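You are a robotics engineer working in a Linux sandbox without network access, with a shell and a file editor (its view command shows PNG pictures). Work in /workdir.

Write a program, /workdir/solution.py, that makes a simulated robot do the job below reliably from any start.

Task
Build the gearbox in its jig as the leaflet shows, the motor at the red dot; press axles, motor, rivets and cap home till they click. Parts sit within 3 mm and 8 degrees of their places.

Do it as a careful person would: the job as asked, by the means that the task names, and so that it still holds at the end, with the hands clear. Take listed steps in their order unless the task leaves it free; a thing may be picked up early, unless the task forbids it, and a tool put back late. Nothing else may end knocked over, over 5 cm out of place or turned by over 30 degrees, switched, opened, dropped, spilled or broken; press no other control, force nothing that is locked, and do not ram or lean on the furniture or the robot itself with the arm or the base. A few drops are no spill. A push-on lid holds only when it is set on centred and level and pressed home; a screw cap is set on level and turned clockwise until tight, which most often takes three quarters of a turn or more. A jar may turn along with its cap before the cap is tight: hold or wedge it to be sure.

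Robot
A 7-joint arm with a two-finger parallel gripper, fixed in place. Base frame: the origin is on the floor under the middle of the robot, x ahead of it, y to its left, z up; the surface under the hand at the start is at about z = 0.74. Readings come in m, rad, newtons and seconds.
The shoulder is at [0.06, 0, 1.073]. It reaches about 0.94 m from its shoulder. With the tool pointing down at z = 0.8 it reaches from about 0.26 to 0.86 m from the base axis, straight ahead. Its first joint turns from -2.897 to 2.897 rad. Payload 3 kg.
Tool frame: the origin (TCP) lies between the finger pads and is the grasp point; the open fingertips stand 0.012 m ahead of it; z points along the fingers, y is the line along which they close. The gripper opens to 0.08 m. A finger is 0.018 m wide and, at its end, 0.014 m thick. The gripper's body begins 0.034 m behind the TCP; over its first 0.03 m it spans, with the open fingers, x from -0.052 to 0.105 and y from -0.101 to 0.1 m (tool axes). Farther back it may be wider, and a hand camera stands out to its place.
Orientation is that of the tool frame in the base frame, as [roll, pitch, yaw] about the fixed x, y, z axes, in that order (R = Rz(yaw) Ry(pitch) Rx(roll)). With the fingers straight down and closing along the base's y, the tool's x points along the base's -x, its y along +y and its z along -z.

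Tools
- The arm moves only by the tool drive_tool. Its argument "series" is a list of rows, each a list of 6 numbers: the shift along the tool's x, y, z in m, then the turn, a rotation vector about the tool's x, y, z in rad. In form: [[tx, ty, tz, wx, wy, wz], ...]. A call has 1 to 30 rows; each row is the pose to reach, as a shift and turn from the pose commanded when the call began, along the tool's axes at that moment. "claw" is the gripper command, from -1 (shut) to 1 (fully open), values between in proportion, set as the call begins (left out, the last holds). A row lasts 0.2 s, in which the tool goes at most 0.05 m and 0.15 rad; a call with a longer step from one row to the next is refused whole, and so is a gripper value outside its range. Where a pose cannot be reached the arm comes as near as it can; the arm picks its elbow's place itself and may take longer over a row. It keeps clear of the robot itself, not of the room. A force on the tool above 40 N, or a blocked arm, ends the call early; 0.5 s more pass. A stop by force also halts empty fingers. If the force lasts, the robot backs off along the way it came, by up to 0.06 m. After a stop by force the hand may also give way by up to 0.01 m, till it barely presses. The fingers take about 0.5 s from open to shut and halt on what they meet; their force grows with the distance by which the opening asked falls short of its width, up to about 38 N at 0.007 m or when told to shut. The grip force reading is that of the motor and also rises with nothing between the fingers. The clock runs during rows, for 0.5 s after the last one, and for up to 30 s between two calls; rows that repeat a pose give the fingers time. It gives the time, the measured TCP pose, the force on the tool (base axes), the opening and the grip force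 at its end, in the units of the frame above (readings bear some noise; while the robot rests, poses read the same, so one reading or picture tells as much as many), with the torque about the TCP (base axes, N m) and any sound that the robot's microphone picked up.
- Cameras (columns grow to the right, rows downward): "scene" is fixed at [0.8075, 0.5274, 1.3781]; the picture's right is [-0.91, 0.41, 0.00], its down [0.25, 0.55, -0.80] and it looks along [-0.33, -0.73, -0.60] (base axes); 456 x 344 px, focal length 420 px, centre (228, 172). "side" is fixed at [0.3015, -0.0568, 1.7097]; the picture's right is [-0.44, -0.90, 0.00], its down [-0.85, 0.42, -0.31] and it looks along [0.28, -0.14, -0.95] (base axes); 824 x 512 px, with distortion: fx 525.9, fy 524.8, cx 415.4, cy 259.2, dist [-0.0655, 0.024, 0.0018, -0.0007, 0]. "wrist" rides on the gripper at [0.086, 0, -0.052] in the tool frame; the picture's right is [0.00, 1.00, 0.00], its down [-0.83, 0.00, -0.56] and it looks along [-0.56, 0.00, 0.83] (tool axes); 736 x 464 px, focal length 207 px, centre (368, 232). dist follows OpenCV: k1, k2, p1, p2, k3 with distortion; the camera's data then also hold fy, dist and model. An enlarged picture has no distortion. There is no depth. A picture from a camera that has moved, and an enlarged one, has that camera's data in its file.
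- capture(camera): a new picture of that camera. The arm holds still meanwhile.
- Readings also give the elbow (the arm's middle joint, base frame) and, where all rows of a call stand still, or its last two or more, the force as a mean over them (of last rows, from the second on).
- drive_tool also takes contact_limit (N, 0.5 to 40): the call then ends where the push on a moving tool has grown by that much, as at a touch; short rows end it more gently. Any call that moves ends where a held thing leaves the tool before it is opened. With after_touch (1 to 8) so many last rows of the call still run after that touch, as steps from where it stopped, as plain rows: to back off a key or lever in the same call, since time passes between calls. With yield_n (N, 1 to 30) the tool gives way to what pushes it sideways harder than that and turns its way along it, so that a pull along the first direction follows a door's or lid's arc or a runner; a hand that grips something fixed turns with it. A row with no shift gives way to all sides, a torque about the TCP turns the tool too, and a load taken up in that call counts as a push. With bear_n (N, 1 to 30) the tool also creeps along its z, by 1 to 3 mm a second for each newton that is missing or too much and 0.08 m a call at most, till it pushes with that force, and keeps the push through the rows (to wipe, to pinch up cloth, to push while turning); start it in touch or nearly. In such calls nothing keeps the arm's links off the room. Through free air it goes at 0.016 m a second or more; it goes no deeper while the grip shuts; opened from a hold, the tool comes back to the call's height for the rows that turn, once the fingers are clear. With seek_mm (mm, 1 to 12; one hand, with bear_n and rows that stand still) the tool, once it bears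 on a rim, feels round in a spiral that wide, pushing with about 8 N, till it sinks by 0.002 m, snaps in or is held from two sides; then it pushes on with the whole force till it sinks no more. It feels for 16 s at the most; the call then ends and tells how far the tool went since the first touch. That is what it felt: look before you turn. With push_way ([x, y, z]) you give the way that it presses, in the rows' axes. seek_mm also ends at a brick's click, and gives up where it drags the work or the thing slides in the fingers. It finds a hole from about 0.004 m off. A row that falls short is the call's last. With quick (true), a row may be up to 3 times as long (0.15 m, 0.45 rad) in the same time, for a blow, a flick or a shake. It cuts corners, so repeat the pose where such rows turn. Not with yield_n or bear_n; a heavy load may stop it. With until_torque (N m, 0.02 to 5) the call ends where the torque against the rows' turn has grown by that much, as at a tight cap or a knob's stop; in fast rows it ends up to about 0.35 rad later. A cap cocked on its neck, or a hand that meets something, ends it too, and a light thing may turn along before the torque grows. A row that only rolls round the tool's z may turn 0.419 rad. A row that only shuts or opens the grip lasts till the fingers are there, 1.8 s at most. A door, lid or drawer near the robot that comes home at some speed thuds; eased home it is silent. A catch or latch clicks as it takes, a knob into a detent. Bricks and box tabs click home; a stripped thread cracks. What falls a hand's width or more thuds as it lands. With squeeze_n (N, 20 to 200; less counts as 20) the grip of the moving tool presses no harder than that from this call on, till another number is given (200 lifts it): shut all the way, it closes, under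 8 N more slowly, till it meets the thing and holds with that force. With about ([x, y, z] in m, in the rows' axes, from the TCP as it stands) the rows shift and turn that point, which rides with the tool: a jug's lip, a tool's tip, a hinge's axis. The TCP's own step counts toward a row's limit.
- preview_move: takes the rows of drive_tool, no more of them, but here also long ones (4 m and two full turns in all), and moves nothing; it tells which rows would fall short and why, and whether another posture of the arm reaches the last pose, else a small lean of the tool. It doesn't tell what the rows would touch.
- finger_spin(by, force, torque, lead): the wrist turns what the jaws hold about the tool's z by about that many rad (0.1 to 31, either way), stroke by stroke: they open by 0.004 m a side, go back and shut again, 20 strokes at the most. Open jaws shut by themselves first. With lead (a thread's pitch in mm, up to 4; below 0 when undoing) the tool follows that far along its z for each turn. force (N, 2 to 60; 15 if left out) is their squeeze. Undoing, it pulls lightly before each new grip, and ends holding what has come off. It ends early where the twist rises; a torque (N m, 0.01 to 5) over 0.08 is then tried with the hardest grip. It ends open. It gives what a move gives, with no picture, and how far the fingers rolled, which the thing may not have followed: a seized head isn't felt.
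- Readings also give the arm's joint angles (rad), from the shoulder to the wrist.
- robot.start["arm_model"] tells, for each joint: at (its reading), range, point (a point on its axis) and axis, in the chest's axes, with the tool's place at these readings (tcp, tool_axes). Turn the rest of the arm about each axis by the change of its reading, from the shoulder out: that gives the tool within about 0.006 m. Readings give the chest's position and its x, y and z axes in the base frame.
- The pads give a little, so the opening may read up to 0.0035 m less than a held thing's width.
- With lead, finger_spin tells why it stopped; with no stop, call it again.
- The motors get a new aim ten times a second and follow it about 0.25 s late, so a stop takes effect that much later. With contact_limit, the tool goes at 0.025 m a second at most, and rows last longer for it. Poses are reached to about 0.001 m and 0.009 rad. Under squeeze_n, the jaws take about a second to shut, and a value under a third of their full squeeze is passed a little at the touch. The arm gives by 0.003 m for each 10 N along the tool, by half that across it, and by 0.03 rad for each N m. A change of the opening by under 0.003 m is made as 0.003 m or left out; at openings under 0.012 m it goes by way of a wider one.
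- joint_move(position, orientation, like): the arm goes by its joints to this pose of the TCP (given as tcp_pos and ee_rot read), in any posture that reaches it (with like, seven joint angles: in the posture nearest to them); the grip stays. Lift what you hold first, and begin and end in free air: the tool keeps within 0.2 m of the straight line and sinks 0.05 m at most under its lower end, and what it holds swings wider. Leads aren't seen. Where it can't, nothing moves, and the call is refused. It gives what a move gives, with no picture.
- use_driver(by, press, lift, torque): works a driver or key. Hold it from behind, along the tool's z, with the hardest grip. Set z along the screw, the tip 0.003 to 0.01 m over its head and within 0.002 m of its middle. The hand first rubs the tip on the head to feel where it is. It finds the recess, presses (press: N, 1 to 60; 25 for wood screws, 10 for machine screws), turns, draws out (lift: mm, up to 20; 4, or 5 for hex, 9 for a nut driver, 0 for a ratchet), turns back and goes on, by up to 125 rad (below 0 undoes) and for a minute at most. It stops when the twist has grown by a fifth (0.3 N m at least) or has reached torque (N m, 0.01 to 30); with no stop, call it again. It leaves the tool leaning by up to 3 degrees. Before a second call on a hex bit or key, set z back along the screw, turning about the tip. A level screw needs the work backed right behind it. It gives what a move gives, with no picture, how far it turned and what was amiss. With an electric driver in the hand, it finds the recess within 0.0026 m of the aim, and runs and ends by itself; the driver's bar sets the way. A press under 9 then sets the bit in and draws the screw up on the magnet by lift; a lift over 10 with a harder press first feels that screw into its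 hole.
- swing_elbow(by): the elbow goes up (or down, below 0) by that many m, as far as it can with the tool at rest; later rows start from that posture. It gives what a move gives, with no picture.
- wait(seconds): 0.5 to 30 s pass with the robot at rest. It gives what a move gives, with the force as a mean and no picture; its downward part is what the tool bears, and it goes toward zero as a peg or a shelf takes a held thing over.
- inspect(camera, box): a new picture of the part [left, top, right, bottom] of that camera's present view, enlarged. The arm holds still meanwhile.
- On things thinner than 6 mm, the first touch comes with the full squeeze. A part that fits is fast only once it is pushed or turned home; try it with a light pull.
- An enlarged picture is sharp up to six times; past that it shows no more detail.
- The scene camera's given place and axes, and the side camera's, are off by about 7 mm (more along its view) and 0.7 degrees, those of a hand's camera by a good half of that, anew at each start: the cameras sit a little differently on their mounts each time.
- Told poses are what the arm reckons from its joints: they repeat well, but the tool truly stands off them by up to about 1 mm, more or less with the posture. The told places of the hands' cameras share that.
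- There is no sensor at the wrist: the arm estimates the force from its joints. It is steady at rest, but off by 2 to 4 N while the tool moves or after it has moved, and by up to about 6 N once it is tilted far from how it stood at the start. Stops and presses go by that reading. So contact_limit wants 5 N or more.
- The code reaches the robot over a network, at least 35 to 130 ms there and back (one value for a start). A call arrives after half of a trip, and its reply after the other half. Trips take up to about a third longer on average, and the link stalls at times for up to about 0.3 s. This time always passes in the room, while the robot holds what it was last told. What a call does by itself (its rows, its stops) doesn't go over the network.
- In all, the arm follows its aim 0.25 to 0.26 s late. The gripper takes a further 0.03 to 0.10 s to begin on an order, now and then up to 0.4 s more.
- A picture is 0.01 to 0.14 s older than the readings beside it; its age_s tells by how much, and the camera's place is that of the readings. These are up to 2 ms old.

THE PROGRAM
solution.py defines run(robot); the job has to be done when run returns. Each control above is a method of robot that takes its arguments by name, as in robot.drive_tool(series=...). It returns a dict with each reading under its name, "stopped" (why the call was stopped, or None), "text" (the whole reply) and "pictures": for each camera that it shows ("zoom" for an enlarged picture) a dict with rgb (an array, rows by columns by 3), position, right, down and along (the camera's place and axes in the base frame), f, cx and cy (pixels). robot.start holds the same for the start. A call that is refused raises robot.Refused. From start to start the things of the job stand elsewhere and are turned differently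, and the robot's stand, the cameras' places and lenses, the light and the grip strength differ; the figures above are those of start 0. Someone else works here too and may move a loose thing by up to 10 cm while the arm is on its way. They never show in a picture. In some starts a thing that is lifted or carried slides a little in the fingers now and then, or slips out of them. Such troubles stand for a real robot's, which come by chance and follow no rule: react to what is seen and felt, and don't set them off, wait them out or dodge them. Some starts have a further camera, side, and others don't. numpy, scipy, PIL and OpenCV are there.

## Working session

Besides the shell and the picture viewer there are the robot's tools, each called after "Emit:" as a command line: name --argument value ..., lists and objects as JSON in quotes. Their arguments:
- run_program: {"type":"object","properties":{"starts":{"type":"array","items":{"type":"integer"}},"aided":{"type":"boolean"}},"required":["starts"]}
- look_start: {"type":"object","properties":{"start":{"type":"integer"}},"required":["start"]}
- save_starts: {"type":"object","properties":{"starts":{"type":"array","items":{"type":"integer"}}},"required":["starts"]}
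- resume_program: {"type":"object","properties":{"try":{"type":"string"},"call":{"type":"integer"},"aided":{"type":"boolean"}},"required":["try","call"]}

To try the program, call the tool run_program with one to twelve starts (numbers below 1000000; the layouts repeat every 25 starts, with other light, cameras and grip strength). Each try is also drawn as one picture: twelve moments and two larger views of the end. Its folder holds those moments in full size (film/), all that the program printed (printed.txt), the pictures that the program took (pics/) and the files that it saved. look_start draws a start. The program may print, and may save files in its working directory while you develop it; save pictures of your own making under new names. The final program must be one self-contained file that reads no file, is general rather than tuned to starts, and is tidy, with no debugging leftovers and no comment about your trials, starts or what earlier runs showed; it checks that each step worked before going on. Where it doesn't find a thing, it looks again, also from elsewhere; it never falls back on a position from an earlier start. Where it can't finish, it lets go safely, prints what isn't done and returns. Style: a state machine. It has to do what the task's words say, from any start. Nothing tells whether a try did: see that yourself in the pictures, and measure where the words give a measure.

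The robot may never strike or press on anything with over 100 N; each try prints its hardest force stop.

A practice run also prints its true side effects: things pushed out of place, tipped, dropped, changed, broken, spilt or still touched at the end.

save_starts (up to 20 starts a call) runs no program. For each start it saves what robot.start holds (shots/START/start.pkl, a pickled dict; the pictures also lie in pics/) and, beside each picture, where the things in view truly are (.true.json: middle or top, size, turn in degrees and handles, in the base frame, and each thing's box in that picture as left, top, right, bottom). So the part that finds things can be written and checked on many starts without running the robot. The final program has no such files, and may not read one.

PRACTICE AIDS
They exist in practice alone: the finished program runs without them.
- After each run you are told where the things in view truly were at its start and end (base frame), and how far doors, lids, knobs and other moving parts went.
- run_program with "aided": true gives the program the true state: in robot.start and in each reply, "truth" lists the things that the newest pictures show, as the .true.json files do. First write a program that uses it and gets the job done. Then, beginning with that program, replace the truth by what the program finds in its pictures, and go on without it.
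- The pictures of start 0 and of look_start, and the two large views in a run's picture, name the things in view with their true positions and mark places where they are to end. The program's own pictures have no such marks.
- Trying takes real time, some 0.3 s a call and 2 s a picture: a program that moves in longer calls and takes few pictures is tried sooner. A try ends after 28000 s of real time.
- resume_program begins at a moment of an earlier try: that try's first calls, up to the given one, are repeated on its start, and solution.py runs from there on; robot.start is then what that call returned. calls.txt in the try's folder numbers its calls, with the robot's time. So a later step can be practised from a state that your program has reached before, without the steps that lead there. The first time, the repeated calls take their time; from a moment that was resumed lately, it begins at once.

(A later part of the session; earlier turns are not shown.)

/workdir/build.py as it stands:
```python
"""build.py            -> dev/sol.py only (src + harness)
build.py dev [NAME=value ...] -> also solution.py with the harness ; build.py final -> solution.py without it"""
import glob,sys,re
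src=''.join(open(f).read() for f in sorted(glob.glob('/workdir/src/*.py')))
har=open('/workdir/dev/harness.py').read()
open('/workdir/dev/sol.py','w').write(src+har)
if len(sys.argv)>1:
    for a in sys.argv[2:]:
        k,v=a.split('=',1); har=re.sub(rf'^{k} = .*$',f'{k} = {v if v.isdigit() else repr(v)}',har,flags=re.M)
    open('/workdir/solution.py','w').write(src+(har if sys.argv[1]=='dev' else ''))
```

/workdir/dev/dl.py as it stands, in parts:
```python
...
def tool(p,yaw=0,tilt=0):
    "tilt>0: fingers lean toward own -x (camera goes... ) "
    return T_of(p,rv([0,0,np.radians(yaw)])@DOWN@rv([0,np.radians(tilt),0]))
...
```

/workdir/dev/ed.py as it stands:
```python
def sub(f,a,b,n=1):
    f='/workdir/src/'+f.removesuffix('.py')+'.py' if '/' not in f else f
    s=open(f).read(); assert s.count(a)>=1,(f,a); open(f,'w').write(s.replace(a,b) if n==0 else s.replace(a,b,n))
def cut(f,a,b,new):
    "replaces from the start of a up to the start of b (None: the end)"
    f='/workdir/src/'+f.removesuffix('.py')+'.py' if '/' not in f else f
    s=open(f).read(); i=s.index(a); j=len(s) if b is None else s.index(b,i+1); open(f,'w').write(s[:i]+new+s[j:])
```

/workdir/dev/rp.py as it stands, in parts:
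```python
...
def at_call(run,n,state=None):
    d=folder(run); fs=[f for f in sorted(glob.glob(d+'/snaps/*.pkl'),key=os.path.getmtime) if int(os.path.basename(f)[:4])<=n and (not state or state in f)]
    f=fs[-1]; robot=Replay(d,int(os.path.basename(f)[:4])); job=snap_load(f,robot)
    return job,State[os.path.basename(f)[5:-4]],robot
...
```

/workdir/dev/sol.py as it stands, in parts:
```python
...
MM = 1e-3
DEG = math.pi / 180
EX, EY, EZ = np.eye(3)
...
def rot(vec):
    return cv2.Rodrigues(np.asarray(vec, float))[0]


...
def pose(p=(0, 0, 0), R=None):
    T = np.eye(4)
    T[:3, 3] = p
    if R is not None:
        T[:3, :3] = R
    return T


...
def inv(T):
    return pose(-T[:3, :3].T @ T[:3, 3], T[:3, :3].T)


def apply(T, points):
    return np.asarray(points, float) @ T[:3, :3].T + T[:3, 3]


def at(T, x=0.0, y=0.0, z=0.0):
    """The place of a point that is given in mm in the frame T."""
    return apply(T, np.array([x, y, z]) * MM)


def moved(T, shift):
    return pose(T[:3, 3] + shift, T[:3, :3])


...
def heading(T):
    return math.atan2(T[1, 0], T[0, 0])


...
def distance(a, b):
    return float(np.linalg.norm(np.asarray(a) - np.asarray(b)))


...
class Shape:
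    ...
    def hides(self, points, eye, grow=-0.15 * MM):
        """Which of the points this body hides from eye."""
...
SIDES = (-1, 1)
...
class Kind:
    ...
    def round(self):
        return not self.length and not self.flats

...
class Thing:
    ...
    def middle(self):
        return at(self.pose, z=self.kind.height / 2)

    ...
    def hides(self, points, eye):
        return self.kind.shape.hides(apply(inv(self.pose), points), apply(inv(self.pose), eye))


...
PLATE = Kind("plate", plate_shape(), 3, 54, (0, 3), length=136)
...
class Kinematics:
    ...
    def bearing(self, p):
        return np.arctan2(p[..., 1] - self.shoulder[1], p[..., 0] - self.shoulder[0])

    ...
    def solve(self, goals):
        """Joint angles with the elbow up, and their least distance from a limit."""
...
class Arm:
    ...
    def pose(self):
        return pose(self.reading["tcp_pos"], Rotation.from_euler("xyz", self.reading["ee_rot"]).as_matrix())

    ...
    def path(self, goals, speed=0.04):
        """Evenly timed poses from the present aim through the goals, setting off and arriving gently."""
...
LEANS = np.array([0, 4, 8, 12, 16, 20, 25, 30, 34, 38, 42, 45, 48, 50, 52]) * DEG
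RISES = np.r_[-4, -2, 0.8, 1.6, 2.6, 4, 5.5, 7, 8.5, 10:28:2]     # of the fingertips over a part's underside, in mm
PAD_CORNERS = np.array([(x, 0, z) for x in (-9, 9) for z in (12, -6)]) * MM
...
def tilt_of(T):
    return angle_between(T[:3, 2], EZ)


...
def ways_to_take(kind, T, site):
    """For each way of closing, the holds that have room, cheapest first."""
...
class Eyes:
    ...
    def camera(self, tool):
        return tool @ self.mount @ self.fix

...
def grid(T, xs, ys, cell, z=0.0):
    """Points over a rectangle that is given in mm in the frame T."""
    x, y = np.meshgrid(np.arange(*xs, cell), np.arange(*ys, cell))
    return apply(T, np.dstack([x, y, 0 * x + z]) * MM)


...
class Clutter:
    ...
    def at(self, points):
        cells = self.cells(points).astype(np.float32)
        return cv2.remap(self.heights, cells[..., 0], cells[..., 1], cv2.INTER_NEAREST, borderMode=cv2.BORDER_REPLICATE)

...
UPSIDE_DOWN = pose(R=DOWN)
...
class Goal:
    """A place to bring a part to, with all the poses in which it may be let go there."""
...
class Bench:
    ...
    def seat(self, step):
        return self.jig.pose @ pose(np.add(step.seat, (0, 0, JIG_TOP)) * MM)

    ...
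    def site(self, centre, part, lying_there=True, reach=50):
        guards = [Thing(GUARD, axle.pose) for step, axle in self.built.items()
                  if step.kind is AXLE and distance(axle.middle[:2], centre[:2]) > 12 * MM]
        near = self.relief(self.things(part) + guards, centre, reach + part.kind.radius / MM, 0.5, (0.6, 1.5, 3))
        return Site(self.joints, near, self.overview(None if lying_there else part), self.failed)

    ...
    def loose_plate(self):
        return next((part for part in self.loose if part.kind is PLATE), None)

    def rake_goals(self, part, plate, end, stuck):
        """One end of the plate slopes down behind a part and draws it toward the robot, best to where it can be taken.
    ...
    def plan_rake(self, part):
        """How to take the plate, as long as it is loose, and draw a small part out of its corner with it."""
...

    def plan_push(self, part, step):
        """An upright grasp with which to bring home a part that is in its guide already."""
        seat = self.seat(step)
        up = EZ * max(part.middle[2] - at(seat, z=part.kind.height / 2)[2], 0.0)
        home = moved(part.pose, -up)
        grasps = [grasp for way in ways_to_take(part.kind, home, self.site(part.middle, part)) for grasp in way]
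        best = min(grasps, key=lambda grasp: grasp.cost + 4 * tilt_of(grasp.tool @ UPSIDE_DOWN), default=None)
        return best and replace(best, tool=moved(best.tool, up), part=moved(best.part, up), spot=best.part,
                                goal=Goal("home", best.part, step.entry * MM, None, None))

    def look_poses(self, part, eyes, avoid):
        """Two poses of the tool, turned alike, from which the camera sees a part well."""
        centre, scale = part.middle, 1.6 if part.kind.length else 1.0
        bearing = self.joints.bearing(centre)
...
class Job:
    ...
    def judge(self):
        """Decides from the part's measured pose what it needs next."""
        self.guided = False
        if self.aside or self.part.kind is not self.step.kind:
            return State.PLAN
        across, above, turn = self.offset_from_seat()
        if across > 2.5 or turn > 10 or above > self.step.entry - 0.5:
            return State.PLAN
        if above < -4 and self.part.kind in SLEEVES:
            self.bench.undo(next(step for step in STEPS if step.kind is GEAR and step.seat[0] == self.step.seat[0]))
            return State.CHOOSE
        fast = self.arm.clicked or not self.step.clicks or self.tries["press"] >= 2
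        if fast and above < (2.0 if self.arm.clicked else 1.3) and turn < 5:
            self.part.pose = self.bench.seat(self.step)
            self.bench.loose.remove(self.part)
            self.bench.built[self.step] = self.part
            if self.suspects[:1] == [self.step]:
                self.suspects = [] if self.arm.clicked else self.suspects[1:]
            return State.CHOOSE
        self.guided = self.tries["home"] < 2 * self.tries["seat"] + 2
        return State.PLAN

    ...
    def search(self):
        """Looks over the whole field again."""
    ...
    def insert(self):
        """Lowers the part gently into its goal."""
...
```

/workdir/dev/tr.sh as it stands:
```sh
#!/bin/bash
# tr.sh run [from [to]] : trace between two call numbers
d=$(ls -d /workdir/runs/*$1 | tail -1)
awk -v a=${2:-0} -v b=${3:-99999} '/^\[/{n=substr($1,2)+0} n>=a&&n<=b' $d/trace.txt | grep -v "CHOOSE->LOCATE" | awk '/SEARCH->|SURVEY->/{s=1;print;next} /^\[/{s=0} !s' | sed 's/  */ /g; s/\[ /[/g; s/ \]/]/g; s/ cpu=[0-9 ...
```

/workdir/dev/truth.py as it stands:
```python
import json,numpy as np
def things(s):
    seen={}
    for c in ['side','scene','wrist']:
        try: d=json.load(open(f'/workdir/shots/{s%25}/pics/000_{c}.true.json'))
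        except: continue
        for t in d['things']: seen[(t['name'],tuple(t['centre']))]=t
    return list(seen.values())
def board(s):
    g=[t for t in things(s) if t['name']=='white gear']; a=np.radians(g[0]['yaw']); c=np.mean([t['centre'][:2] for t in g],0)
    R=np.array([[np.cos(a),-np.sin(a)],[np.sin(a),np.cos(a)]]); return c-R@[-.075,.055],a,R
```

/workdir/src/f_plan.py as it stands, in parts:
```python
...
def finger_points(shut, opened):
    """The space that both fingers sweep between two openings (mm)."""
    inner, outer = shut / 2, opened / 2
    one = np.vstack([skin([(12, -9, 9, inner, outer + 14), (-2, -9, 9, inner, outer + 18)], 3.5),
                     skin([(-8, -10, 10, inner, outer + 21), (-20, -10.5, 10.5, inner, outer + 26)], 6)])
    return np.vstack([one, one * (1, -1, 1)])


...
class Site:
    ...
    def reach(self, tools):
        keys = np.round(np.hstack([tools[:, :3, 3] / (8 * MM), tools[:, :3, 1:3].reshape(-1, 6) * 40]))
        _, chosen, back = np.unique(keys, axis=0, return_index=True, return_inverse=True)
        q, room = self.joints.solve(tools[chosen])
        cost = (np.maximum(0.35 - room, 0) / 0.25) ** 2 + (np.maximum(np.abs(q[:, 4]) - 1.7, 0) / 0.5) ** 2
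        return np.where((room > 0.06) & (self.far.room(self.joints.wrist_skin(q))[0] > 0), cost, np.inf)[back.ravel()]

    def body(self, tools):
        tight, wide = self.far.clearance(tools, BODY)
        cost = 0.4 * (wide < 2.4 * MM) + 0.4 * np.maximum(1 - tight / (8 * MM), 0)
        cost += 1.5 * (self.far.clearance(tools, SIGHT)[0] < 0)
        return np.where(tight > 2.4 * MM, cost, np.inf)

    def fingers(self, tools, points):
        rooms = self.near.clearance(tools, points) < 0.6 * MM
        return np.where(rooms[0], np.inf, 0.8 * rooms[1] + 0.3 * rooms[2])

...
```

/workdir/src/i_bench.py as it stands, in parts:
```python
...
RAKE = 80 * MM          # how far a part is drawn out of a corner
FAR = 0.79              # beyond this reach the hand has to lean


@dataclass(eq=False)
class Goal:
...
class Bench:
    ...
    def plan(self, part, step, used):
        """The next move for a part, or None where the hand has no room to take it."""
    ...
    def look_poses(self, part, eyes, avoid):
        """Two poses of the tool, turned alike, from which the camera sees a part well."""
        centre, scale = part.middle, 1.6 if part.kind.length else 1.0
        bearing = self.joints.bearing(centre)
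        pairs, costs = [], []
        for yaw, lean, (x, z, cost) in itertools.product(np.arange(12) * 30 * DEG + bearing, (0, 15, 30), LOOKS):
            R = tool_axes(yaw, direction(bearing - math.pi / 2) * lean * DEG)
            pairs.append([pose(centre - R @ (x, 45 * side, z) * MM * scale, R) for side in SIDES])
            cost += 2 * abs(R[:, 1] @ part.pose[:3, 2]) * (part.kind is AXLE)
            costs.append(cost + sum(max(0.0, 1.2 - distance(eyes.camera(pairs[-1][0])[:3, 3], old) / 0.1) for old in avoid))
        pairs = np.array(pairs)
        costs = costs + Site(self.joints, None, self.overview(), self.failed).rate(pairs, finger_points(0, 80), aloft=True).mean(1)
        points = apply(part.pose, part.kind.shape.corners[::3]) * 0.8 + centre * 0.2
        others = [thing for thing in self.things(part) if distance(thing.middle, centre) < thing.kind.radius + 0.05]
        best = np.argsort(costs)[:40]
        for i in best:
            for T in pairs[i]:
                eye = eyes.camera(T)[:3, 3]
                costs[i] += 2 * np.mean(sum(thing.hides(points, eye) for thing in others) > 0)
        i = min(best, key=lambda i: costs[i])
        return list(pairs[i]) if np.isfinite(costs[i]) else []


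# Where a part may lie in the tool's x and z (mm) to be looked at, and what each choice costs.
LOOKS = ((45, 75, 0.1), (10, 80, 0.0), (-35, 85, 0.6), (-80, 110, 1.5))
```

View /workdir/m.png

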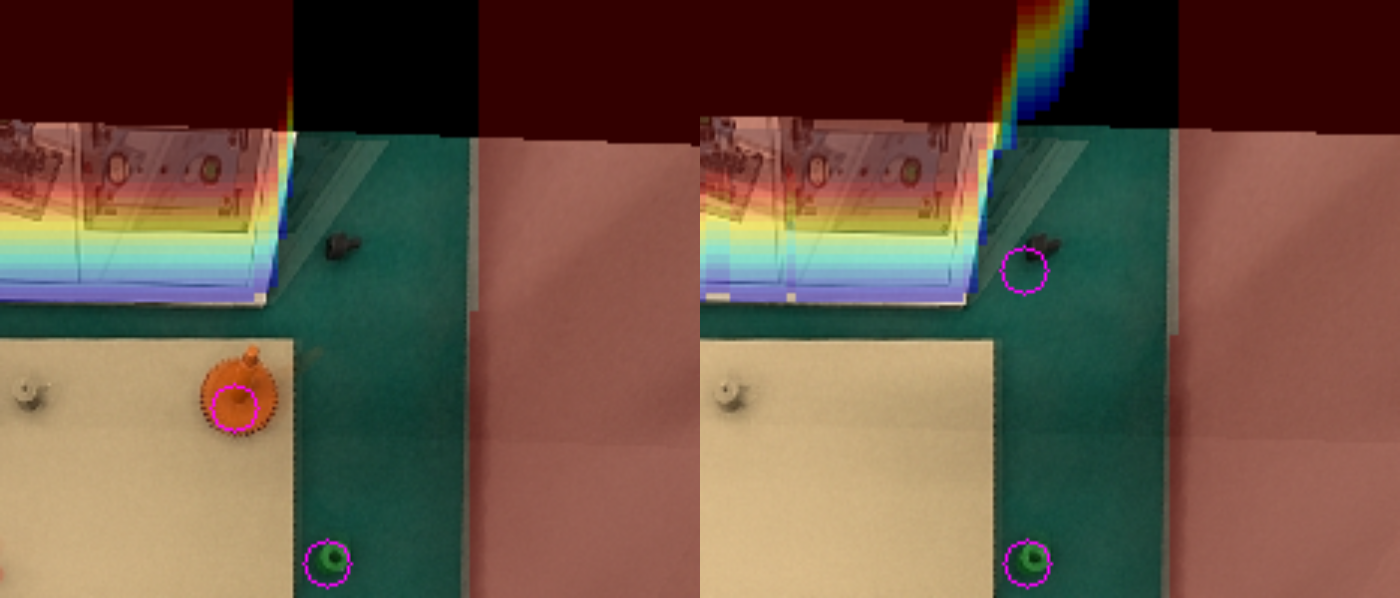

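View /workdir/m1.png

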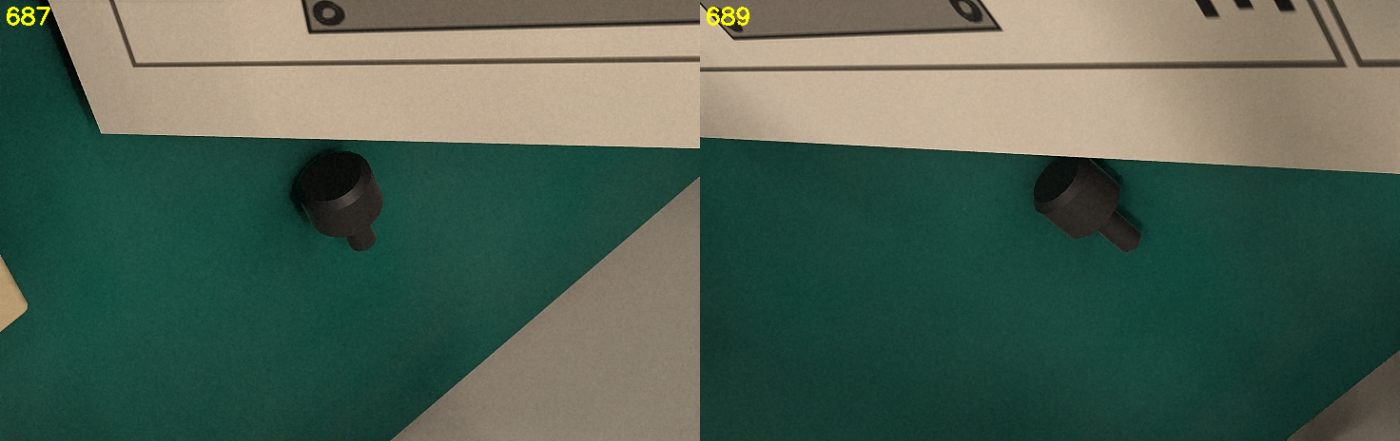

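```bash
cd /workdir && python - <<'E'
import sys; sys.path.insert(0,'/workdir/dev')
from ed import *
cut('i_bench','\n\n# Where a part may lie in the tool',None,'')
sub('i_bench','''FAR = 0.79              # beyond this reach the hand has to lean
''','''FAR = 0.79              # beyond this reach the hand has to lean
# Where a part may lie in the tool's x and z (mm) to be looked at, and what each choice costs.
LOOKS = ((45, 75, 0.1), (10, 80, 0.0), (-35, 85, 0.6), (-80, 110, 1.5), (10, 135, 2.0), (-80, 155, 3.0))
''')
sub('i_bench','''                costs[i] += 2 * np.mean(sum(thing.hides(points, eye) for thing in others) > 0)
''','''                sight = np.linspace(centre, eye, 30)[None, 2:]
                costs[i] += 2 * np.mean(sum(thing.hides(points, eye) for thing in others) > 0)
                costs[i] += 2 * (self.clutter.at(sight) + self.floor > sight[..., 2]).any()
''')
E
tail -25 src/i_bench.py; python build.py; cd dev; cat > t99.py <<'E'
from rp import *
for n in (22,425):
    job,st,robot=at_call('042_start317',n,'VERIFY'); b=job.bench; part=job.part
    t=time.time(); P=b.look_poses(part,job.eyes,[]); print([ (apply(inv(T),part.middle)/MM,apply(inv(b.field),job.eyes.camera(T)[:3,3])/MM) for T in P],time.time()-t)
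    t=time.time(); m=b.plan(part,None,Counter()); print(m and (m.goal.name,m.cost),time.time()-t)
E
python t99.py
```

```text
                                goal=Goal("home", best.part, step.entry * MM, None, None))

    def look_poses(self, part, eyes, avoid):
        """Two poses of the tool, turned alike, from which the camera sees a part well."""
        centre, scale = part.middle, 1.6 if part.kind.length else 1.0
        bearing = self.joints.bearing(centre)
        pairs, costs = [], []
        for yaw, lean, (x, z, cost) in itertools.product(np.arange(12) * 30 * DEG + bearing, (0, 15, 30), LOOKS):
            R = tool_axes(yaw, direction(bearing - math.pi / 2) * lean * DEG)
            pairs.append([pose(centre - R @ (x, 45 * side, z) * MM * scale, R) for side in SIDES])
            cost += 2 * abs(R[:, 1] @ part.pose[:3, 2]) * (part.kind is AXLE)
            costs.append(cost + sum(max(0.0, 1.2 - distance(eyes.camera(pairs[-1][0])[:3, 3], old) / 0.1) for old in avoid))
        pairs = np.array(pairs)
        costs = costs + Site(self.joints, None, self.overview(), self.failed).rate(pairs, finger_points(0, 80), aloft=True).mean(1)
        points = apply(part.pose, part.kind.shape.corners[::3]) * 0.8 + centre * 0.2
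        others = [thing for thing in self.things(part) if distance(thing.middle, centre) < thing.kind.radius + 0.05]
        best = np.argsort(costs)[:40]
        for i in best:
            for T in pairs[i]:
                eye = eyes.camera(T)[:3, 3]
                sight = np.linspace(centre, eye, 30)[None, 2:]
                costs[i] += 2 * np.mean(sum(thing.hides(points, eye) for thing in others) > 0)
                costs[i] += 2 * (self.clutter.at(sight) + self.floor > sight[..., 2]).any()
        i = min(best, key=lambda i: costs[i])
        return list(pairs[i]) if np.isfinite(costs[i]) else []
[(array([ 10., -45., 135.]), array([ 60.774,  83.118, 167.468])), (array([ 10.,  45., 135.]), array([ 71.451,   2.7  , 128.495]))] 0.08856987953186035
None 51.16373038291931
[(array([ 10., -45., 135.]), array([ 60.694,  83.016, 167.489])), (array([ 10.,  45., 135.]), array([ 71.374,   2.598, 128.516]))] 0.08789896965026855
None 43.205740213394165
```

```bash
cd /workdir && W=260 dev/tr.sh 042_start310 255 335 | cut -c1-260
```

```text
[257] PLAN->PICK motor b=[-201.65 -33.74 8.08] t90 goal=lying cost=9.5 w=20.0 rough=False tilt 4->4 lift=7.7 mid=[6.03 -0. 6.6] t=427
[257] PICK->CARRY motor b=[-201.65 -33.74 8.08] t90 gap=19.0 t=442
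 fit motor met=0.84 d=[0.22 0.29 -0.02] r=[0.18 -0. -0.1]
[264] CARRY->INSERT motor b=[-201.65 -33.74 8.08] t90 t=445
[265] INSERT->RELEASE motor b=[-201.65 -33.74 8.08] t90 t=448
 #266 ['contact_limit=7'] row 9: the force on the tool p=[341.6 399.4 753.2] F=[-2. -0. 3.] 
[266] RELEASE->LOCATE motor b=[-275.04 -248.48 8.03] t90 t=451
[268] LOCATE->PLAN motor b=[-275.59 -248.3 7.79] t90 t=457
 identify motor score=0.75 d=[-0.27 0.52 -0.24] tilt=90
[272] PLAN->PICK motor b=[-275.59 -248.3 7.79] t90 goal=holder cost=6.1 w=20.0 rough=False tilt 48->42 lift=0.0 mid=[3.44 -0. 16.13] t=457
[272] PICK->CARRY motor b=[-275.59 -248.3 7.79] t90 gap=18.9 t=475
 fit motor met=0.81 d=[-0.61 -0.05 -0.14] r=[-0.15 -0.14 0.28]
[279] CARRY->ALIGN motor b=[-275.59 -248.3 7.79] t90 t=481
[280] ALIGN->INSERT motor b=[-124.26 -1.82 43.66] t0 t=483
 register met=0.65 d=[-0.07 -0.01 -0.85] r=-0.09
 hand 0.61 0.60 0.60 0.61 d=[0.35 -0.02 0.24] r=[0.07 0.63 -0.25] met=0.61
[283] INSERT->RELEASE motor b=[-124.26 -1.82 43.66] t0 t=486
[284] RELEASE->LOCATE motor b=[-124.88 -1.89 26.23] t0 t=489
[286] LOCATE->PLAN motor b=[-124.83 -2.28 26.64] t0 t=500
 #289 joint_move None q=[0.57 0.15 0.06 2.19 -0.01 0.8 0.01]
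 identify motor score=0.60 d=[-0.24 -0.31 0.41] tilt=0
[293] PLAN->PICK motor b=[-124.83 -2.28 26.64] t0 goal=seat cost=0.7 w=20.0 rough=False tilt 0->0 lift=2.0 mid=[-0. -0. 20.] t=500
[293] PICK->CARRY motor b=[-124.83 -2.28 26.64] t0 gap=18.9 t=516
 fit motor met=0.59 d=[-0.35 0.2 -0.12] r=[0.13 -0.03 -0.13]
[300] CARRY->ALIGN motor b=[-124.83 -2.28 26.64] t0 t=520
[301] ALIGN->INSERT motor b=[-328.11 -100.8 51.57] t0 seat[0.65 18.91 0.26] t=523
 register met=0.72 d=[0.68 -0.3 -0.32] r=-0.08
 hand 0.64 0.64 0.64 0.64 d=[-0.09 0.1 -0.25] r=[-0.13 0.08 -0.21] met=0.64
[304] INSERT->RELEASE motor b=[-328.11 -100.8 51.57] t0 seat[0.65 18.91 0.26] t=526
[305] RELEASE->CHECK motor b=[-327.71 -100.35 35.2] t0 seat[0.55 2.54 0.36] t=528
[307] CHECK->PLAN motor b=[-328.19 -100.08 33.6] t0 seat[0.08 0.94 0.4] t=528
 register met=0.76 d=[1.21 0. -0.5] r=0.00
 fit motor met=0.75 d=[0.05 0.07 0.88] r=[0.22 0.28 -0.14]
 fit motor met=0.75 d=[0.08 0.03 -1.56] r=[0.23 0.3 -0.14]
[309] PLAN->PICK motor b=[-328.19 -100.08 33.6] t0 seat[0.08 0.94 0.4] goal=home cost=0.9 w=20.0 rough=False tilt 0->0 lift=0.0 mid=[0. 0. 22.] t=528
[309] PICK->INSERT motor b=[-328.19 -100.08 33.6] t0 seat[0.08 0.94 0.4] gap=18.9 t=537
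 fit motor met=0.76 d=[-1.12 0.01 0.07] r=[0.03 0.07 -0.03]
[315] INSERT->PRESS motor b=[-328.19 -100.08 33.6] t0 seat[0.08 0.94 0.4] t=538
[316] PRESS->RELEASE motor b=[-328.19 -100.08 33.6] t0 seat[0.08 0.94 0.4] t=546
 #317 [] p=[401.7 545.8 795.1] F=[-2. 1. 10.] 
 #318 [] p=[401.8 545.6 794.3] F=[-2. 0. 16.] 
 #319 [] p=[401.9 545.7 794.1] F=[-1. -0. 23.] 
 #320 [] p=[401.9 545.7 793.9] F=[-1. 0. 28.] 
 #321 [] p=[402. 545.8 793.8] F=[-2. -2. 34.] 
[322] RELEASE->CHECK motor b=[-328.82 -100.63 32.47] t0 seat[0.76 -0.19 0.21] t=549
[324] CHECK->PLAN motor b=[-328.24 -100.08 33.54] t0 seat[0.08 0.88 0.44] t=549
 register met=0.76 d=[0.9 -0.02 -0.33] r=0.04
 fit motor met=0.75 d=[0.04 0.07 0.88] r=[0.06 0.11 0.42]
[326] PLAN->PICK motor b=[-328.24 -100.08 33.54] t0 seat[0.08 0.88 0.44] goal=home cost=0.9 w=20.0 rough=False tilt 0->0 lift=0.0 mid=[-0. -0. 22.] t=549
[326] PICK->INSERT motor b=[-328.24 -100.08 33.54] t0 seat[0.08 0.88 0.44] gap=18.9 t=558
 fit motor met=0.75 d=[-1.12 0.24 0.12] r=[0.02 0.03 -0.11]
[332] INSERT->PRESS motor b=[-328.24 -100.08 33.54] t0 seat[0.08 0.88 0.44] t=559
[333] PRESS->RELEASE motor b=[-328.24 -100.08 33.54] t0 seat[0.08 0.88 0.44] t=569
 #334 [] p=[401.9 546. 795.2] F=[-2. 0. 10.] 
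 #335 [] p=[401.9 546. 794.1] F=[-2. -1. 14.] 
 #336 [] p=[402. 546.1 794.] F=[-3. -1. 22.] 
 #337 [] p=[402. 546.1 793.9] F=[-2. -2. 29.] 
 #338 [] p=[402. 546.1 793.8] F=[-1. -1. 32.] 
 #339 [] p=[402. 546.1 793.8] F=[-1. -1. 32.] 
 #340 [] p=[402. 546.1 793.8] F=[-2. -2. 34.] 
```

```bash
cd /workdir && python - <<'E'
import glob,re,collections,numpy as np
S=collections.defaultdict(list)
for f in sorted(glob.glob('runs/0[34]*/trace.txt')):
    if int(f[5:8])<35: continue
    L=open(f).read().split('\n'); clicked=False; pressed=False
    for i,l in enumerate(L):
        if 'PICK->' in l: clicked=pressed=False
        if l.startswith('    #') and re.search('snap|click',l): clicked=True
        if 'PRESS->' in l: pressed=True
        m=re.match(r'\[(\d+)\] CHECK->(\w+) (axle|motor|rivet|cap) ',l)
        if m:
            fits=[]
            for k in L[i+1:i+8]:
                if k.startswith('['): break
                q=re.search(r'fit \w+ met=([\d.]+) d=\[(.*?)\]',k)
                if q: fits.append((float(q[1]),float(q[2].split()[2])+2.5*len(fits)))
            if fits: S[m[3],clicked,pressed].append(max(fits)[1])
for k in sorted(S): v=np.array(S[k]); print(k,len(v),np.percentile(v,[0,5,50,95,100]).round(2))
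E
```

```text
('axle', True, True) 101 [0.03 0.08 0.21 0.31 0.41]
('cap', False, False) 1 [1.59 1.59 1.59 1.59 1.59]
('cap', True, True) 21 [0.22 0.27 0.44 0.62 0.72]
('motor', False, False) 24 [0.74 0.86 1.11 1.79 2.22]
('motor', False, True) 6 [0.88 0.9  1.06 1.24 1.26]
('motor', True, True) 23 [-0.14 -0.12 -0.06  0.02  0.03]
('rivet', False, False) 68 [-1.33  1.28  1.39  1.58  1.66]
('rivet', False, True) 1 [1.69 1.69 1.69 1.69 1.69]
('rivet', True, True) 90 [-0.16 -0.09  0.13  0.41  0.47]
```

```bash
cd /workdir && python - <<'E'
import sys; sys.path.insert(0,'/workdir/dev')
from ed import *
cut('i_bench','    def plan_push(','    def look_poses','''    def plan_push(self, part, step):
        """An upright grasp with which to bring home a part that is in its guide already."""
        short = max(part.middle[2] - at(self.seat(step), z=part.kind.height / 2)[2], 0.0)
        up = EZ * (short + SLIDE)
        ways = ways_to_take(part.kind, moved(part.pose, -up), self.site(part.middle, part))
        best = min(itertools.chain(*ways), key=lambda grasp: grasp.cost + 4 * tilt_of(grasp.tool @ UPSIDE_DOWN), default=None)
        if not best:
            return None
        home = moved(best.part, EZ * SLIDE)
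        return replace(best, tool=moved(best.tool, up), part=moved(best.part, up), spot=home,
                       goal=Goal("home", home, step.entry * MM, None, None))

''')
sub('i_bench','''FAR = 0.79 ''','''SLIDE = 1.5 * MM        # how far the fingers may slide down a part that they press home
FAR = 0.79 ''')
sub('f_plan','RISES = np.r_[-4, -2, 0.8, 1.6, 2.6, 4, 5.5, 7, 8.5, 10:28:2]     #','RISES = np.r_[-4, -2, 0.8, 1.6, 2.6, 4, 5.5, 7, 8.5, 10:28:2, 27.5]     #')
sub('j_job','''        fast = self.arm.clicked or not self.step.clicks or self.tries["press"] >= 2
''','''        fast = self.arm.clicked or not self.step.clicks or self.tries["press"] >= (2 if above < 0.7 else 5)
''')
E
python build.py; cd dev; cat > t100.py <<'E'
from rp import *
import re
for d in sorted(glob.glob('/workdir/runs/042_*'))[:5]:
    for l in open(d+'/trace.txt'):
        m=re.match(r'\[(\d+)\] PLAN->PICK (\w+) .*goal=home.*',l)
        if m:
            job,st,robot=at_call(os.path.basename(d),int(m[1]),'PLAN'); b=job.bench
            mv=b.plan_push(job.part,job.step); c=mv and inv(mv.tool)@mv.part
            print(d[-8:],m[1],m[2],l[l.index('cost'):l.index('q3')],'->',mv and (round(mv.cost,1),mv.width,at(c,z=job.part.kind.height/2)/MM,round(tilt_of(mv.tool@UPSIDE_DOWN)/DEG),round(heading(inv(b.jig.pose)@mv.tool)/DEG)))
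E
python t100.py
```

```text
start301 269 motor cost=0.9 w=20.0 rough=False tilt 0->0 lift=0.0 mid=[-0. -0. 22.]  -> (np.float64(1.5), 20, array([-0. , -0. , 23.5]), 0, -1)
start301 537 rivet cost=0.3 w=9.5 rough=False tilt 0->0 lift=0.0 mid=[-0. -0. 14.]  -> (np.float64(1.1), 9.5, array([-0., -0., 16.]), 0, -75)
start301 572 rivet cost=0.3 w=9.5 rough=False tilt 0->0 lift=0.0 mid=[ 0.  0. 14.]  -> (np.float64(1.1), 9.5, array([ 0.,  0., 16.]), 0, -90)
start301 636 rivet cost=0.3 w=9.5 rough=False tilt 0->0 lift=0.0 mid=[ 0. -0. 14.]  -> (np.float64(1.1), 9.5, array([ 0., -0., 16.]), 0, -90)
start304 253 motor cost=0.9 w=20.0 rough=False tilt 0->0 lift=0.0 mid=[ 0.  0. 22.]  -> (np.float64(1.5), 20, array([ 0. ,  0. , 23.5]), 0, 0)
start304 490 rivet cost=0.3 w=9.5 rough=False tilt 0->0 lift=0.0 mid=[ 0.  0. 14.]  -> (np.float64(1.1), 9.5, array([ 0.,  0., 16.]), 0, -75)
start304 525 rivet cost=0.3 w=9.5 rough=False tilt 0->0 lift=0.0 mid=[ 0.  0. 14.]  -> (np.float64(1.1), 9.5, array([ 0.,  0., 16.]), 0, -90)
start304 559 rivet cost=0.3 w=9.5 rough=False tilt 0->0 lift=0.0 mid=[-0.  0. 14.]  -> (np.float64(1.1), 9.5, array([-0.,  0., 16.]), 0, -90)
start309 398 motor cost=0.9 w=20.0 rough=False tilt 0->0 lift=0.0 mid=[-0.  0. 22.]  -> (np.float64(1.5), 20, array([-0. ,  0. , 23.5]), 0, 0)
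start309 766 rivet cost=0.3 w=9.5 rough=False tilt 0->0 lift=0.0 mid=[-0.  0. 14.]  -> (np.float64(1.1), 9.5, array([-0.,  0., 16.]), 0, -75)
start309 835 rivet cost=0.3 w=9.5 rough=False tilt 0->0 lift=0.0 mid=[ 0.  0. 14.]  -> (np.float64(1.1), 9.5, array([ 0.,  0., 16.]), 0, -75)
start309 873 rivet cost=0.3 w=9.5 rough=False tilt 0->0 lift=0.0 mid=[ 0.  0. 14.]  -> (np.float64(1.1), 9.5, array([ 0.,  0., 16.]), 0, -90)
start310 309 motor cost=0.9 w=20.0 rough=False tilt 0->0 lift=0.0 mid=[ 0.  0. 22.]  -> (np.float64(1.5), 20, array([ 0. ,  0. , 23.5]), 0, 0)
start310 326 motor cost=0.9 w=20.0 rough=False tilt 0->0 lift=0.0 mid=[-0. -0. 22.]  -> (np.float64(1.5), 20, array([-0. , -0. , 23.5]), 0, 0)
start310 637 rivet cost=0.3 w=9.5 rough=False tilt 0->0 lift=0.0 mid=[ 0.  0. 14.]  -> (np.float64(1.1), 9.5, array([ 0.,  0., 16.]), 0, -90)
start310 674 rivet cost=0.3 w=9.5 rough=False tilt 0->0 lift=0.0 mid=[ 0.  0. 14.]  -> (np.float64(1.1), 9.5, array([ 0.,  0., 16.]), 0, -90)
start315 257 motor cost=0.9 w=20.0 rough=False tilt 0->0 lift=0.0 mid=[-0.  0. 22.]  -> (np.float64(1.5), 20, array([-0. ,  0. , 23.5]), 0, 1)
start315 420 rivet cost=0.3 w=9.5 rough=False tilt 0->0 lift=0.0 mid=[ 0.  0. 14.]  -> (np.float64(1.1), 9.5, array([ 0.,  0., 16.]), 0, -105)
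start315 579 rivet cost=0.3 w=9.5 rough=False tilt 0->0 lift=0.0 mid=[-0. -0. 14.]  -> (np.float64(1.1), 9.5, array([-0., -0., 16.]), 0, -90)
start315 645 rivet cost=0.3 w=9.5 rough=False tilt 0->0 lift=0.0 mid=[ 0. -0. 14.]  -> (np.float64(1.1), 9.5, array([ 0., -0., 16.]), 0, -90)
```

```bash
cd /workdir && sed -i 's/RISES = np.r_\[-4, -2, 0.8, 1.6, 2.6, 4, 5.5, 7, 8.5, 10:28:2, 27.5\]     #/RISES = np.r_[-4, -2, 0.8, 1.6, 2.6, 4, 5.5, 7, 8.5, 10, 11.2, 12.5, 14:28:2, 27.5]  #/' src/f_plan.py && python build.py && cd dev && cat t80.py; cat > t101.py <<'E'
from rp import *
job,st,robot=at_call('042_start317',425,'VERIFY'); b=job.bench; part=job.part
j2,_,_=at_call('042_start317',689,'PLAN'); part.pose=j2.part.pose
plate=b.loose_plate()
ways, site = list(ways_to_take(PLATE, plate.pose, b.site(plate.middle, plate))), b.site(part.middle, plate, False, 160)
print([len(w) for w in ways], 'inward',(heading(inv(b.field)@pose(R=rot(EZ*(b.joints.bearing(part.middle)+math.pi)))))/DEG)
for end in SIDES:
    far=[g for way in ways for g in way if end * (inv(g.part) @ g.tool)[0, 3] < -20 * MM]
    G=b.rake_goals(part,plate,end,lambda *c:0); print(end,len(far),[len(g.poses) for g in G])
    if not G: continue
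    P=np.concatenate([g.poses for g in G]); E=np.concatenate([g.ends for g in G])
    print(Counter(round(heading(inv(b.field)@T)/DEG/5)*5 for T in P))
    ip=np.array([inv(g.part)@g.tool for g in far])[::7]
    tools=(P[::3]@ip[:,None]).reshape(-1,4,4); tilt=np.arccos(-tools[:,2,2])<60*DEG; tools=tools[tilt]
    r=np.isfinite(site.reach(tools)); bd=np.isfinite(site.body(tools)); f=np.isfinite(site.fingers(tools,finger_points(54,58)))
    q,room=b.joints.solve(tools)
    print(len(tools),'ik',(room>0.06).mean(),'reach',r.mean(),'body',bd.mean(),'fingers',f.mean(),'rb',(r&bd).mean(),'all',(r&bd&f).mean())
E
python t101.py
```

```text
from t50 import *
np.set_printoptions(legacy='1.25',precision=0,suppress=True,linewidth=200)
for a in sys.argv[1:]:
    run,n=a.split(':'); job,st,robot=at_call(run,int(n),'PLAN'); b=job.bench; p=job.raked or job.part; B=b.board.pose; t=time.time()
    m=b.plan_rake(p)
    if not m: print(a,None); continue
    S=inv(B)@m.spot; E=inv(B)@m.end; d=(E-S)[:3,3]; H=inv(m.part)@m.tool; end=1 if H[0,3]<0 else -1
    back=-end*S[:3,0]; foot=at(S,68*end)
    print(a,p.kind.name,apply(inv(B),p.middle)/MM,f'cost {m.cost:.1f} end {end} yaw {math.atan2(back[1],back[0])/DEG:.0f} slope {math.asin(back[2])/DEG:.0f} way {math.atan2(d[1],d[0])/DEG:.0f} len {np.linalg.norm(d)/MM:.0f} foot',foot/MM,'to',(foot+d)/MM,f'{time.time()-t:.0f}s')
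[167, 139] inward -116.17958900772737
-1 55 [200, 165]
Counter({-100: 46, -90: 41, -95: 39, -105: 39, -85: 37, -110: 36, -115: 30, -80: 24, -120: 23, -125: 15, -130: 11, -75: 9, -135: 7, -140: 3, -145: 2, -70: 1, -65: 1, -150: 1})
906 ik 0.0 reach 0.0 body 0.0 fingers 0.7052980132450332 rb 0.0 all 0.0
1 52 [200, 165]
Counter({80: 46, 90: 41, 85: 39, 75: 39, 95: 37, 70: 36, 65: 30, 100: 24, 60: 23, 55: 15, 50: 11, 105: 9, 45: 7, 40: 3, 35: 2, 110: 1, 115: 1, 30: 1})
882 ik 0.011337868480725623 reach 0.011337868480725623 body 0.0 fingers 0.5294784580498866 rb 0.0 all 0.0
```

```bash
cd /workdir/dev && cat > t101.py <<'E'
from rp import *
job,st,robot=at_call('042_start317',425,'VERIFY'); b=job.bench; part=job.part
j2,_,_=at_call('042_start317',689,'PLAN'); part.pose=j2.part.pose
plate=b.loose_plate(); print(part.middle,b.reach(part),apply(inv(b.field),part.middle)/MM)
ways, site = list(ways_to_take(PLATE, plate.pose, b.site(plate.middle, plate))), b.site(part.middle, plate, False, 160)
for end in SIDES:
    far=[g for way in ways for g in way if end * (inv(g.part) @ g.tool)[0, 3] < -20 * MM]
    G=b.rake_goals(part,plate,end,lambda *c:0)
    P=np.concatenate([g.poses for g in G])
    seen=set()
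    for g in far:
        ip=inv(g.part)@g.tool; lean=round(math.asin(end*ip[0,2])/DEG); key=(lean,round(ip[0,3]/MM/10),round(ip[0,0]))
        tools=P@ip; r=np.isfinite(site.reach(tools)); bd=np.isfinite(site.body(tools)); f=np.isfinite(site.fingers(tools,finger_points(54,58)))
        if key not in seen: print(end,key,r.sum(),bd.sum(),f.sum(),(r&bd&f).sum())
        seen.add(key)
print((b.clutter.at(grid(b.field,(60,300),(-60,200),12))/MM).round().astype(int)[::-1])
E
python t101.py
```

```text
[ 0.858 -0.37   0.744] 0.8794592198465642 [180.105 130.071   5.105]
-1 (-8, 5, 1) 0 0 235 0
-1 (-12, 5, 1) 0 0 234 0
-1 (0, 3, 1) 0 0 199 0
-1 (-16, 5, 1) 0 0 234 0
-1 (-4, 5, 1) 0 0 237 0
-1 (0, 4, 1) 0 0 220 0
-1 (-8, 6, 1) 0 0 241 0
-1 (8, 5, 1) 0 0 235 0
-1 (-12, 6, 1) 0 0 241 0
-1 (0, 6, 1) 0 0 241 0
-1 (0, 5, 1) 0 0 236 0
-1 (-16, 6, 1) 0 0 241 0
-1 (-4, 6, 1) 0 0 241 0
-1 (-8, 5, -1) 0 0 235 0
-1 (-12, 5, -1) 0 0 234 0
-1 (0, 3, -1) 0 0 199 0
-1 (-16, 5, -1) 0 0 234 0
-1 (-4, 5, -1) 0 0 237 0
-1 (8, 5, -1) 0 0 235 0
-1 (0, 4, -1) 0 0 220 0
-1 (4, 6, -1) 0 0 241 0
-1 (0, 6, -1) 0 0 241 0
-1 (8, 6, -1) 0 0 242 0
-1 (-4, 6, -1) 0 0 241 0
-1 (-8, 6, -1) 0 0 241 0
-1 (12, 5, -1) 0 0 235 0
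-1 (-12, 6, -1) 0 0 241 0
-1 (0, 5, -1) 0 0 236 0
-1 (-16, 6, -1) 0 0 241 0
1 (12, -2, 1) 0 0 186 0
1 (16, -2, 1) 0 0 185 0
1 (8, -2, 1) 0 0 180 0
1 (20, -2, 1) 0 0 193 0
1 (-12, -2, 1) 0 0 157 0
1 (25, -2, 1) 0 0 194 0
1 (-16, -2, 1) 0 0 158 0
1 (4, -2, 1) 0 0 179 0
1 (0, -2, 1) 0 0 174 0
1 (30, -2, 1) 0 0 196 0
1 (-8, -2, 1) 0 0 165 0
1 (-20, -2, 1) 0 0 150 0
1 (0, -3, 1) 0 0 205 0
1 (34, -2, 1) 16 0 196 0
1 (38, -2, 1) 28 0 205 0
1 (-25, -2, 1) 0 0 145 0
1 (42, -2, 1) 59 0 208 0
1 (45, -2, 1) 51 0 212 0
1 (16, -4, 1) 0 0 231 0
1 (25, -4, 1) 0 0 231 0
1 (30, -4, 1) 28 0 232 0
1 (12, -2, -1) 0 0 186 0
1 (8, -2, -1) 0 0 180 0
1 (16, -2, -1) 0 0 185 0
1 (-12, -2, -1) 0 0 157 0
1 (-16, -2, -1) 0 0 158 0
1 (4, -2, -1) 0 0 179 0
1 (0, -2, -1) 0 0 174 0
1 (-8, -2, -1) 0 0 165 0
1 (-20, -2, -1) 0 0 150 0
1 (20, -2, -1) 0 0 193 0
1 (0, -3, -1) 0 0 205 0
1 (-25, -2, -1) 0 0 145 0
1 (16, -4, -1) 0 0 231 0
[[170 170 170 170 170 170 170 162  79   0   0   0   0   0   0   0 400 400 400 400]
 [147 147 147 147 147 147 147 139  57   0   0   0   0   0   0   0 400 400 400 400]
 [124 124 124 124 124 124 124 117  34   0   0   0   0   0   0   0 400 400 400 400]
 [102 102 102 102 102 102 102  94  12   0   0   0   0   0   0   0 400 400 400 400]
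 [ 79  79  79  79  79  79  79  72   0   0   0   0   0   0   0   0 400 400 400 400]
 [ 57  57  57  57  57  57  57  49   0   0   0   0   0   0   0   0 400 400 400 400]
 [ 34  34  34  34  34  34  34  27   0   0   0   0   0   0   0   0 400 400 400 400]
 [ 12  12  12  12  12  12  12   0   0   0   0   0   0   0   0   0 400 400 400 400]
 [  0   0   0   0   0   0   0   0   0   0   0   0   0   0   0   0 400 400 400 400]
 [  0   0   0   0   0   0   0   0   0   0   0   0   0   0   0   0 400 400 400 400]
 [  0   0   0   0   0   0   0   0   0   0   0   0   0   0   0   0 400 400 400 400]
 [  0   0   0   0   0   0   0   0   0   0   0   0   0   0   0   0 400 400 400 400]
 [  0   0   0   0   0   0   0   0   0   0   0   0   0   0   0   0 400 400 400 400]
 [  0   0   0   0   0   0   0   0   0   0   0   0   0   0   0   0 400 400 400 400]
 [  0   0   0   0   0   0   0   0   0   0   0   0   0   0   0   0 400 400 400 400]
 [  0   0   0   0   0   0   0   0   0   0   0   0   0   0   0   0 400 400 400 400]
 [  0   0   0   0   0   0   0   0   0   0   0   0   0   0   0   0 400 400 400 400]
 [  0   0   0   0   0   0   0   0   0   0   0   0   0   0   0   0 400 400 400 400]
 [  0   0   0   0   0   0   0   0   0   0   0   0   0   0   0   0 400 400 400 400]
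 [  0   0   0   0   0   0   0   0   0   0   0   0   0   0   0   0 400 400 400 400]
 [  0   0   0   0   0   0   0   0   0   0   0   0   0   0   0   0 400 400 400 400]
 [  0   0   0   0   0   0   0   0   0   0   0   0   0   0   0   0 400 400 400 400]]
```

```bash
cd /workdir/dev && ls -d ../runs/*start17 ../runs/*start217; for r in $(ls -d ../runs/*start17); do python an.py $(basename $r) 2>/dev/null| cut -c1-260 | tail -4; done; python - <<'E'
import truth,numpy as np
for s in (17,):
    c,a,R=truth.board(s)
    for t in truth.things(s): print(t['name'],t['centre'],((R.T@(np.array(t['centre'][:2])-c))*1000).round())
E
cat > t102.py <<'E'
from rp import *
job,st,robot=at_call('042_start317',425,'VERIFY'); b=job.bench; part=job.part
j2,_,_=at_call('042_start317',689,'PLAN'); part.pose=j2.part.pose
plate=b.loose_plate(); b.loose=[p for p in b.loose if p is plate or distance(p.middle,plate.middle)>0.1]
t=time.time(); m=b.plan_rake(part); print(m and m.cost,time.time()-t)
if m:
    B=b.field; S=inv(B)@m.spot; E=inv(B)@m.end; d=(E-S)[:3,3]; H=inv(m.part)@m.tool; end=1 if H[0,3]<0 else -1
    back=-end*S[:3,0]; foot=at(S,68*end)
    print(f'end {end} yaw {math.atan2(back[1],back[0])/DEG:.0f} slope {math.asin(back[2])/DEG:.0f} way {math.atan2(d[1],d[0])/DEG:.0f} len {np.linalg.norm(d)/MM:.0f} foot',foot/MM,'to',(foot+d)/MM,H)
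E
python t102.py
```

```text
../runs/009_start17
../runs/010_start17
../runs/011_start17
grey gear case [0.447, -0.056, 0.757] [-143. -274.]
white gear [0.776, -0.068, 0.758] [-125.   55.]
white gear [0.777, -0.118, 0.758] [-75.  55.]
white gear [0.778, -0.168, 0.758] [-25.  55.]
orange output gear [0.781, -0.32, 0.762] [127.  55.]
long red sleeve [0.688, -0.191, 0.754] [ -4. -35.]
middle yellow sleeve [0.645, -0.281, 0.752] [ 86. -80.]
blue top plate [0.575, -0.255, 0.75] [  58. -149.]
black feed roller [0.471, -0.304, 0.746] [ 106. -254.]
small motor [0.611, -0.084, 0.748] [-112. -110.]
black push rivet [0.616, -0.2, 0.745] [   4. -107.]
black push rivet [0.473, -0.24, 0.745] [  42. -251.]
black push rivet [0.858, -0.371, 0.745] [179. 132.]
black push rivet [0.449, 0.107, 0.745] [-306. -269.]
green shaft cap [0.704, -0.368, 0.744] [174. -22.]
plate rest [0.575, -0.255, 0.744] [  58. -149.]
17.51952881739192 27.986786365509033
end 1 yaw -131 slope 35 way -121 len 52 foot [203.762 142.608   1.625] to [176.751  98.173   1.631] [[ 0.743  0.     0.669 -0.052]
 [-0.    -1.    -0.    -0.   ]
 [ 0.669  0.    -0.743  0.011]
 [ 0.     0.     0.     1.   ]]ls: cannot access '../runs/*start217': No such file or directory
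```

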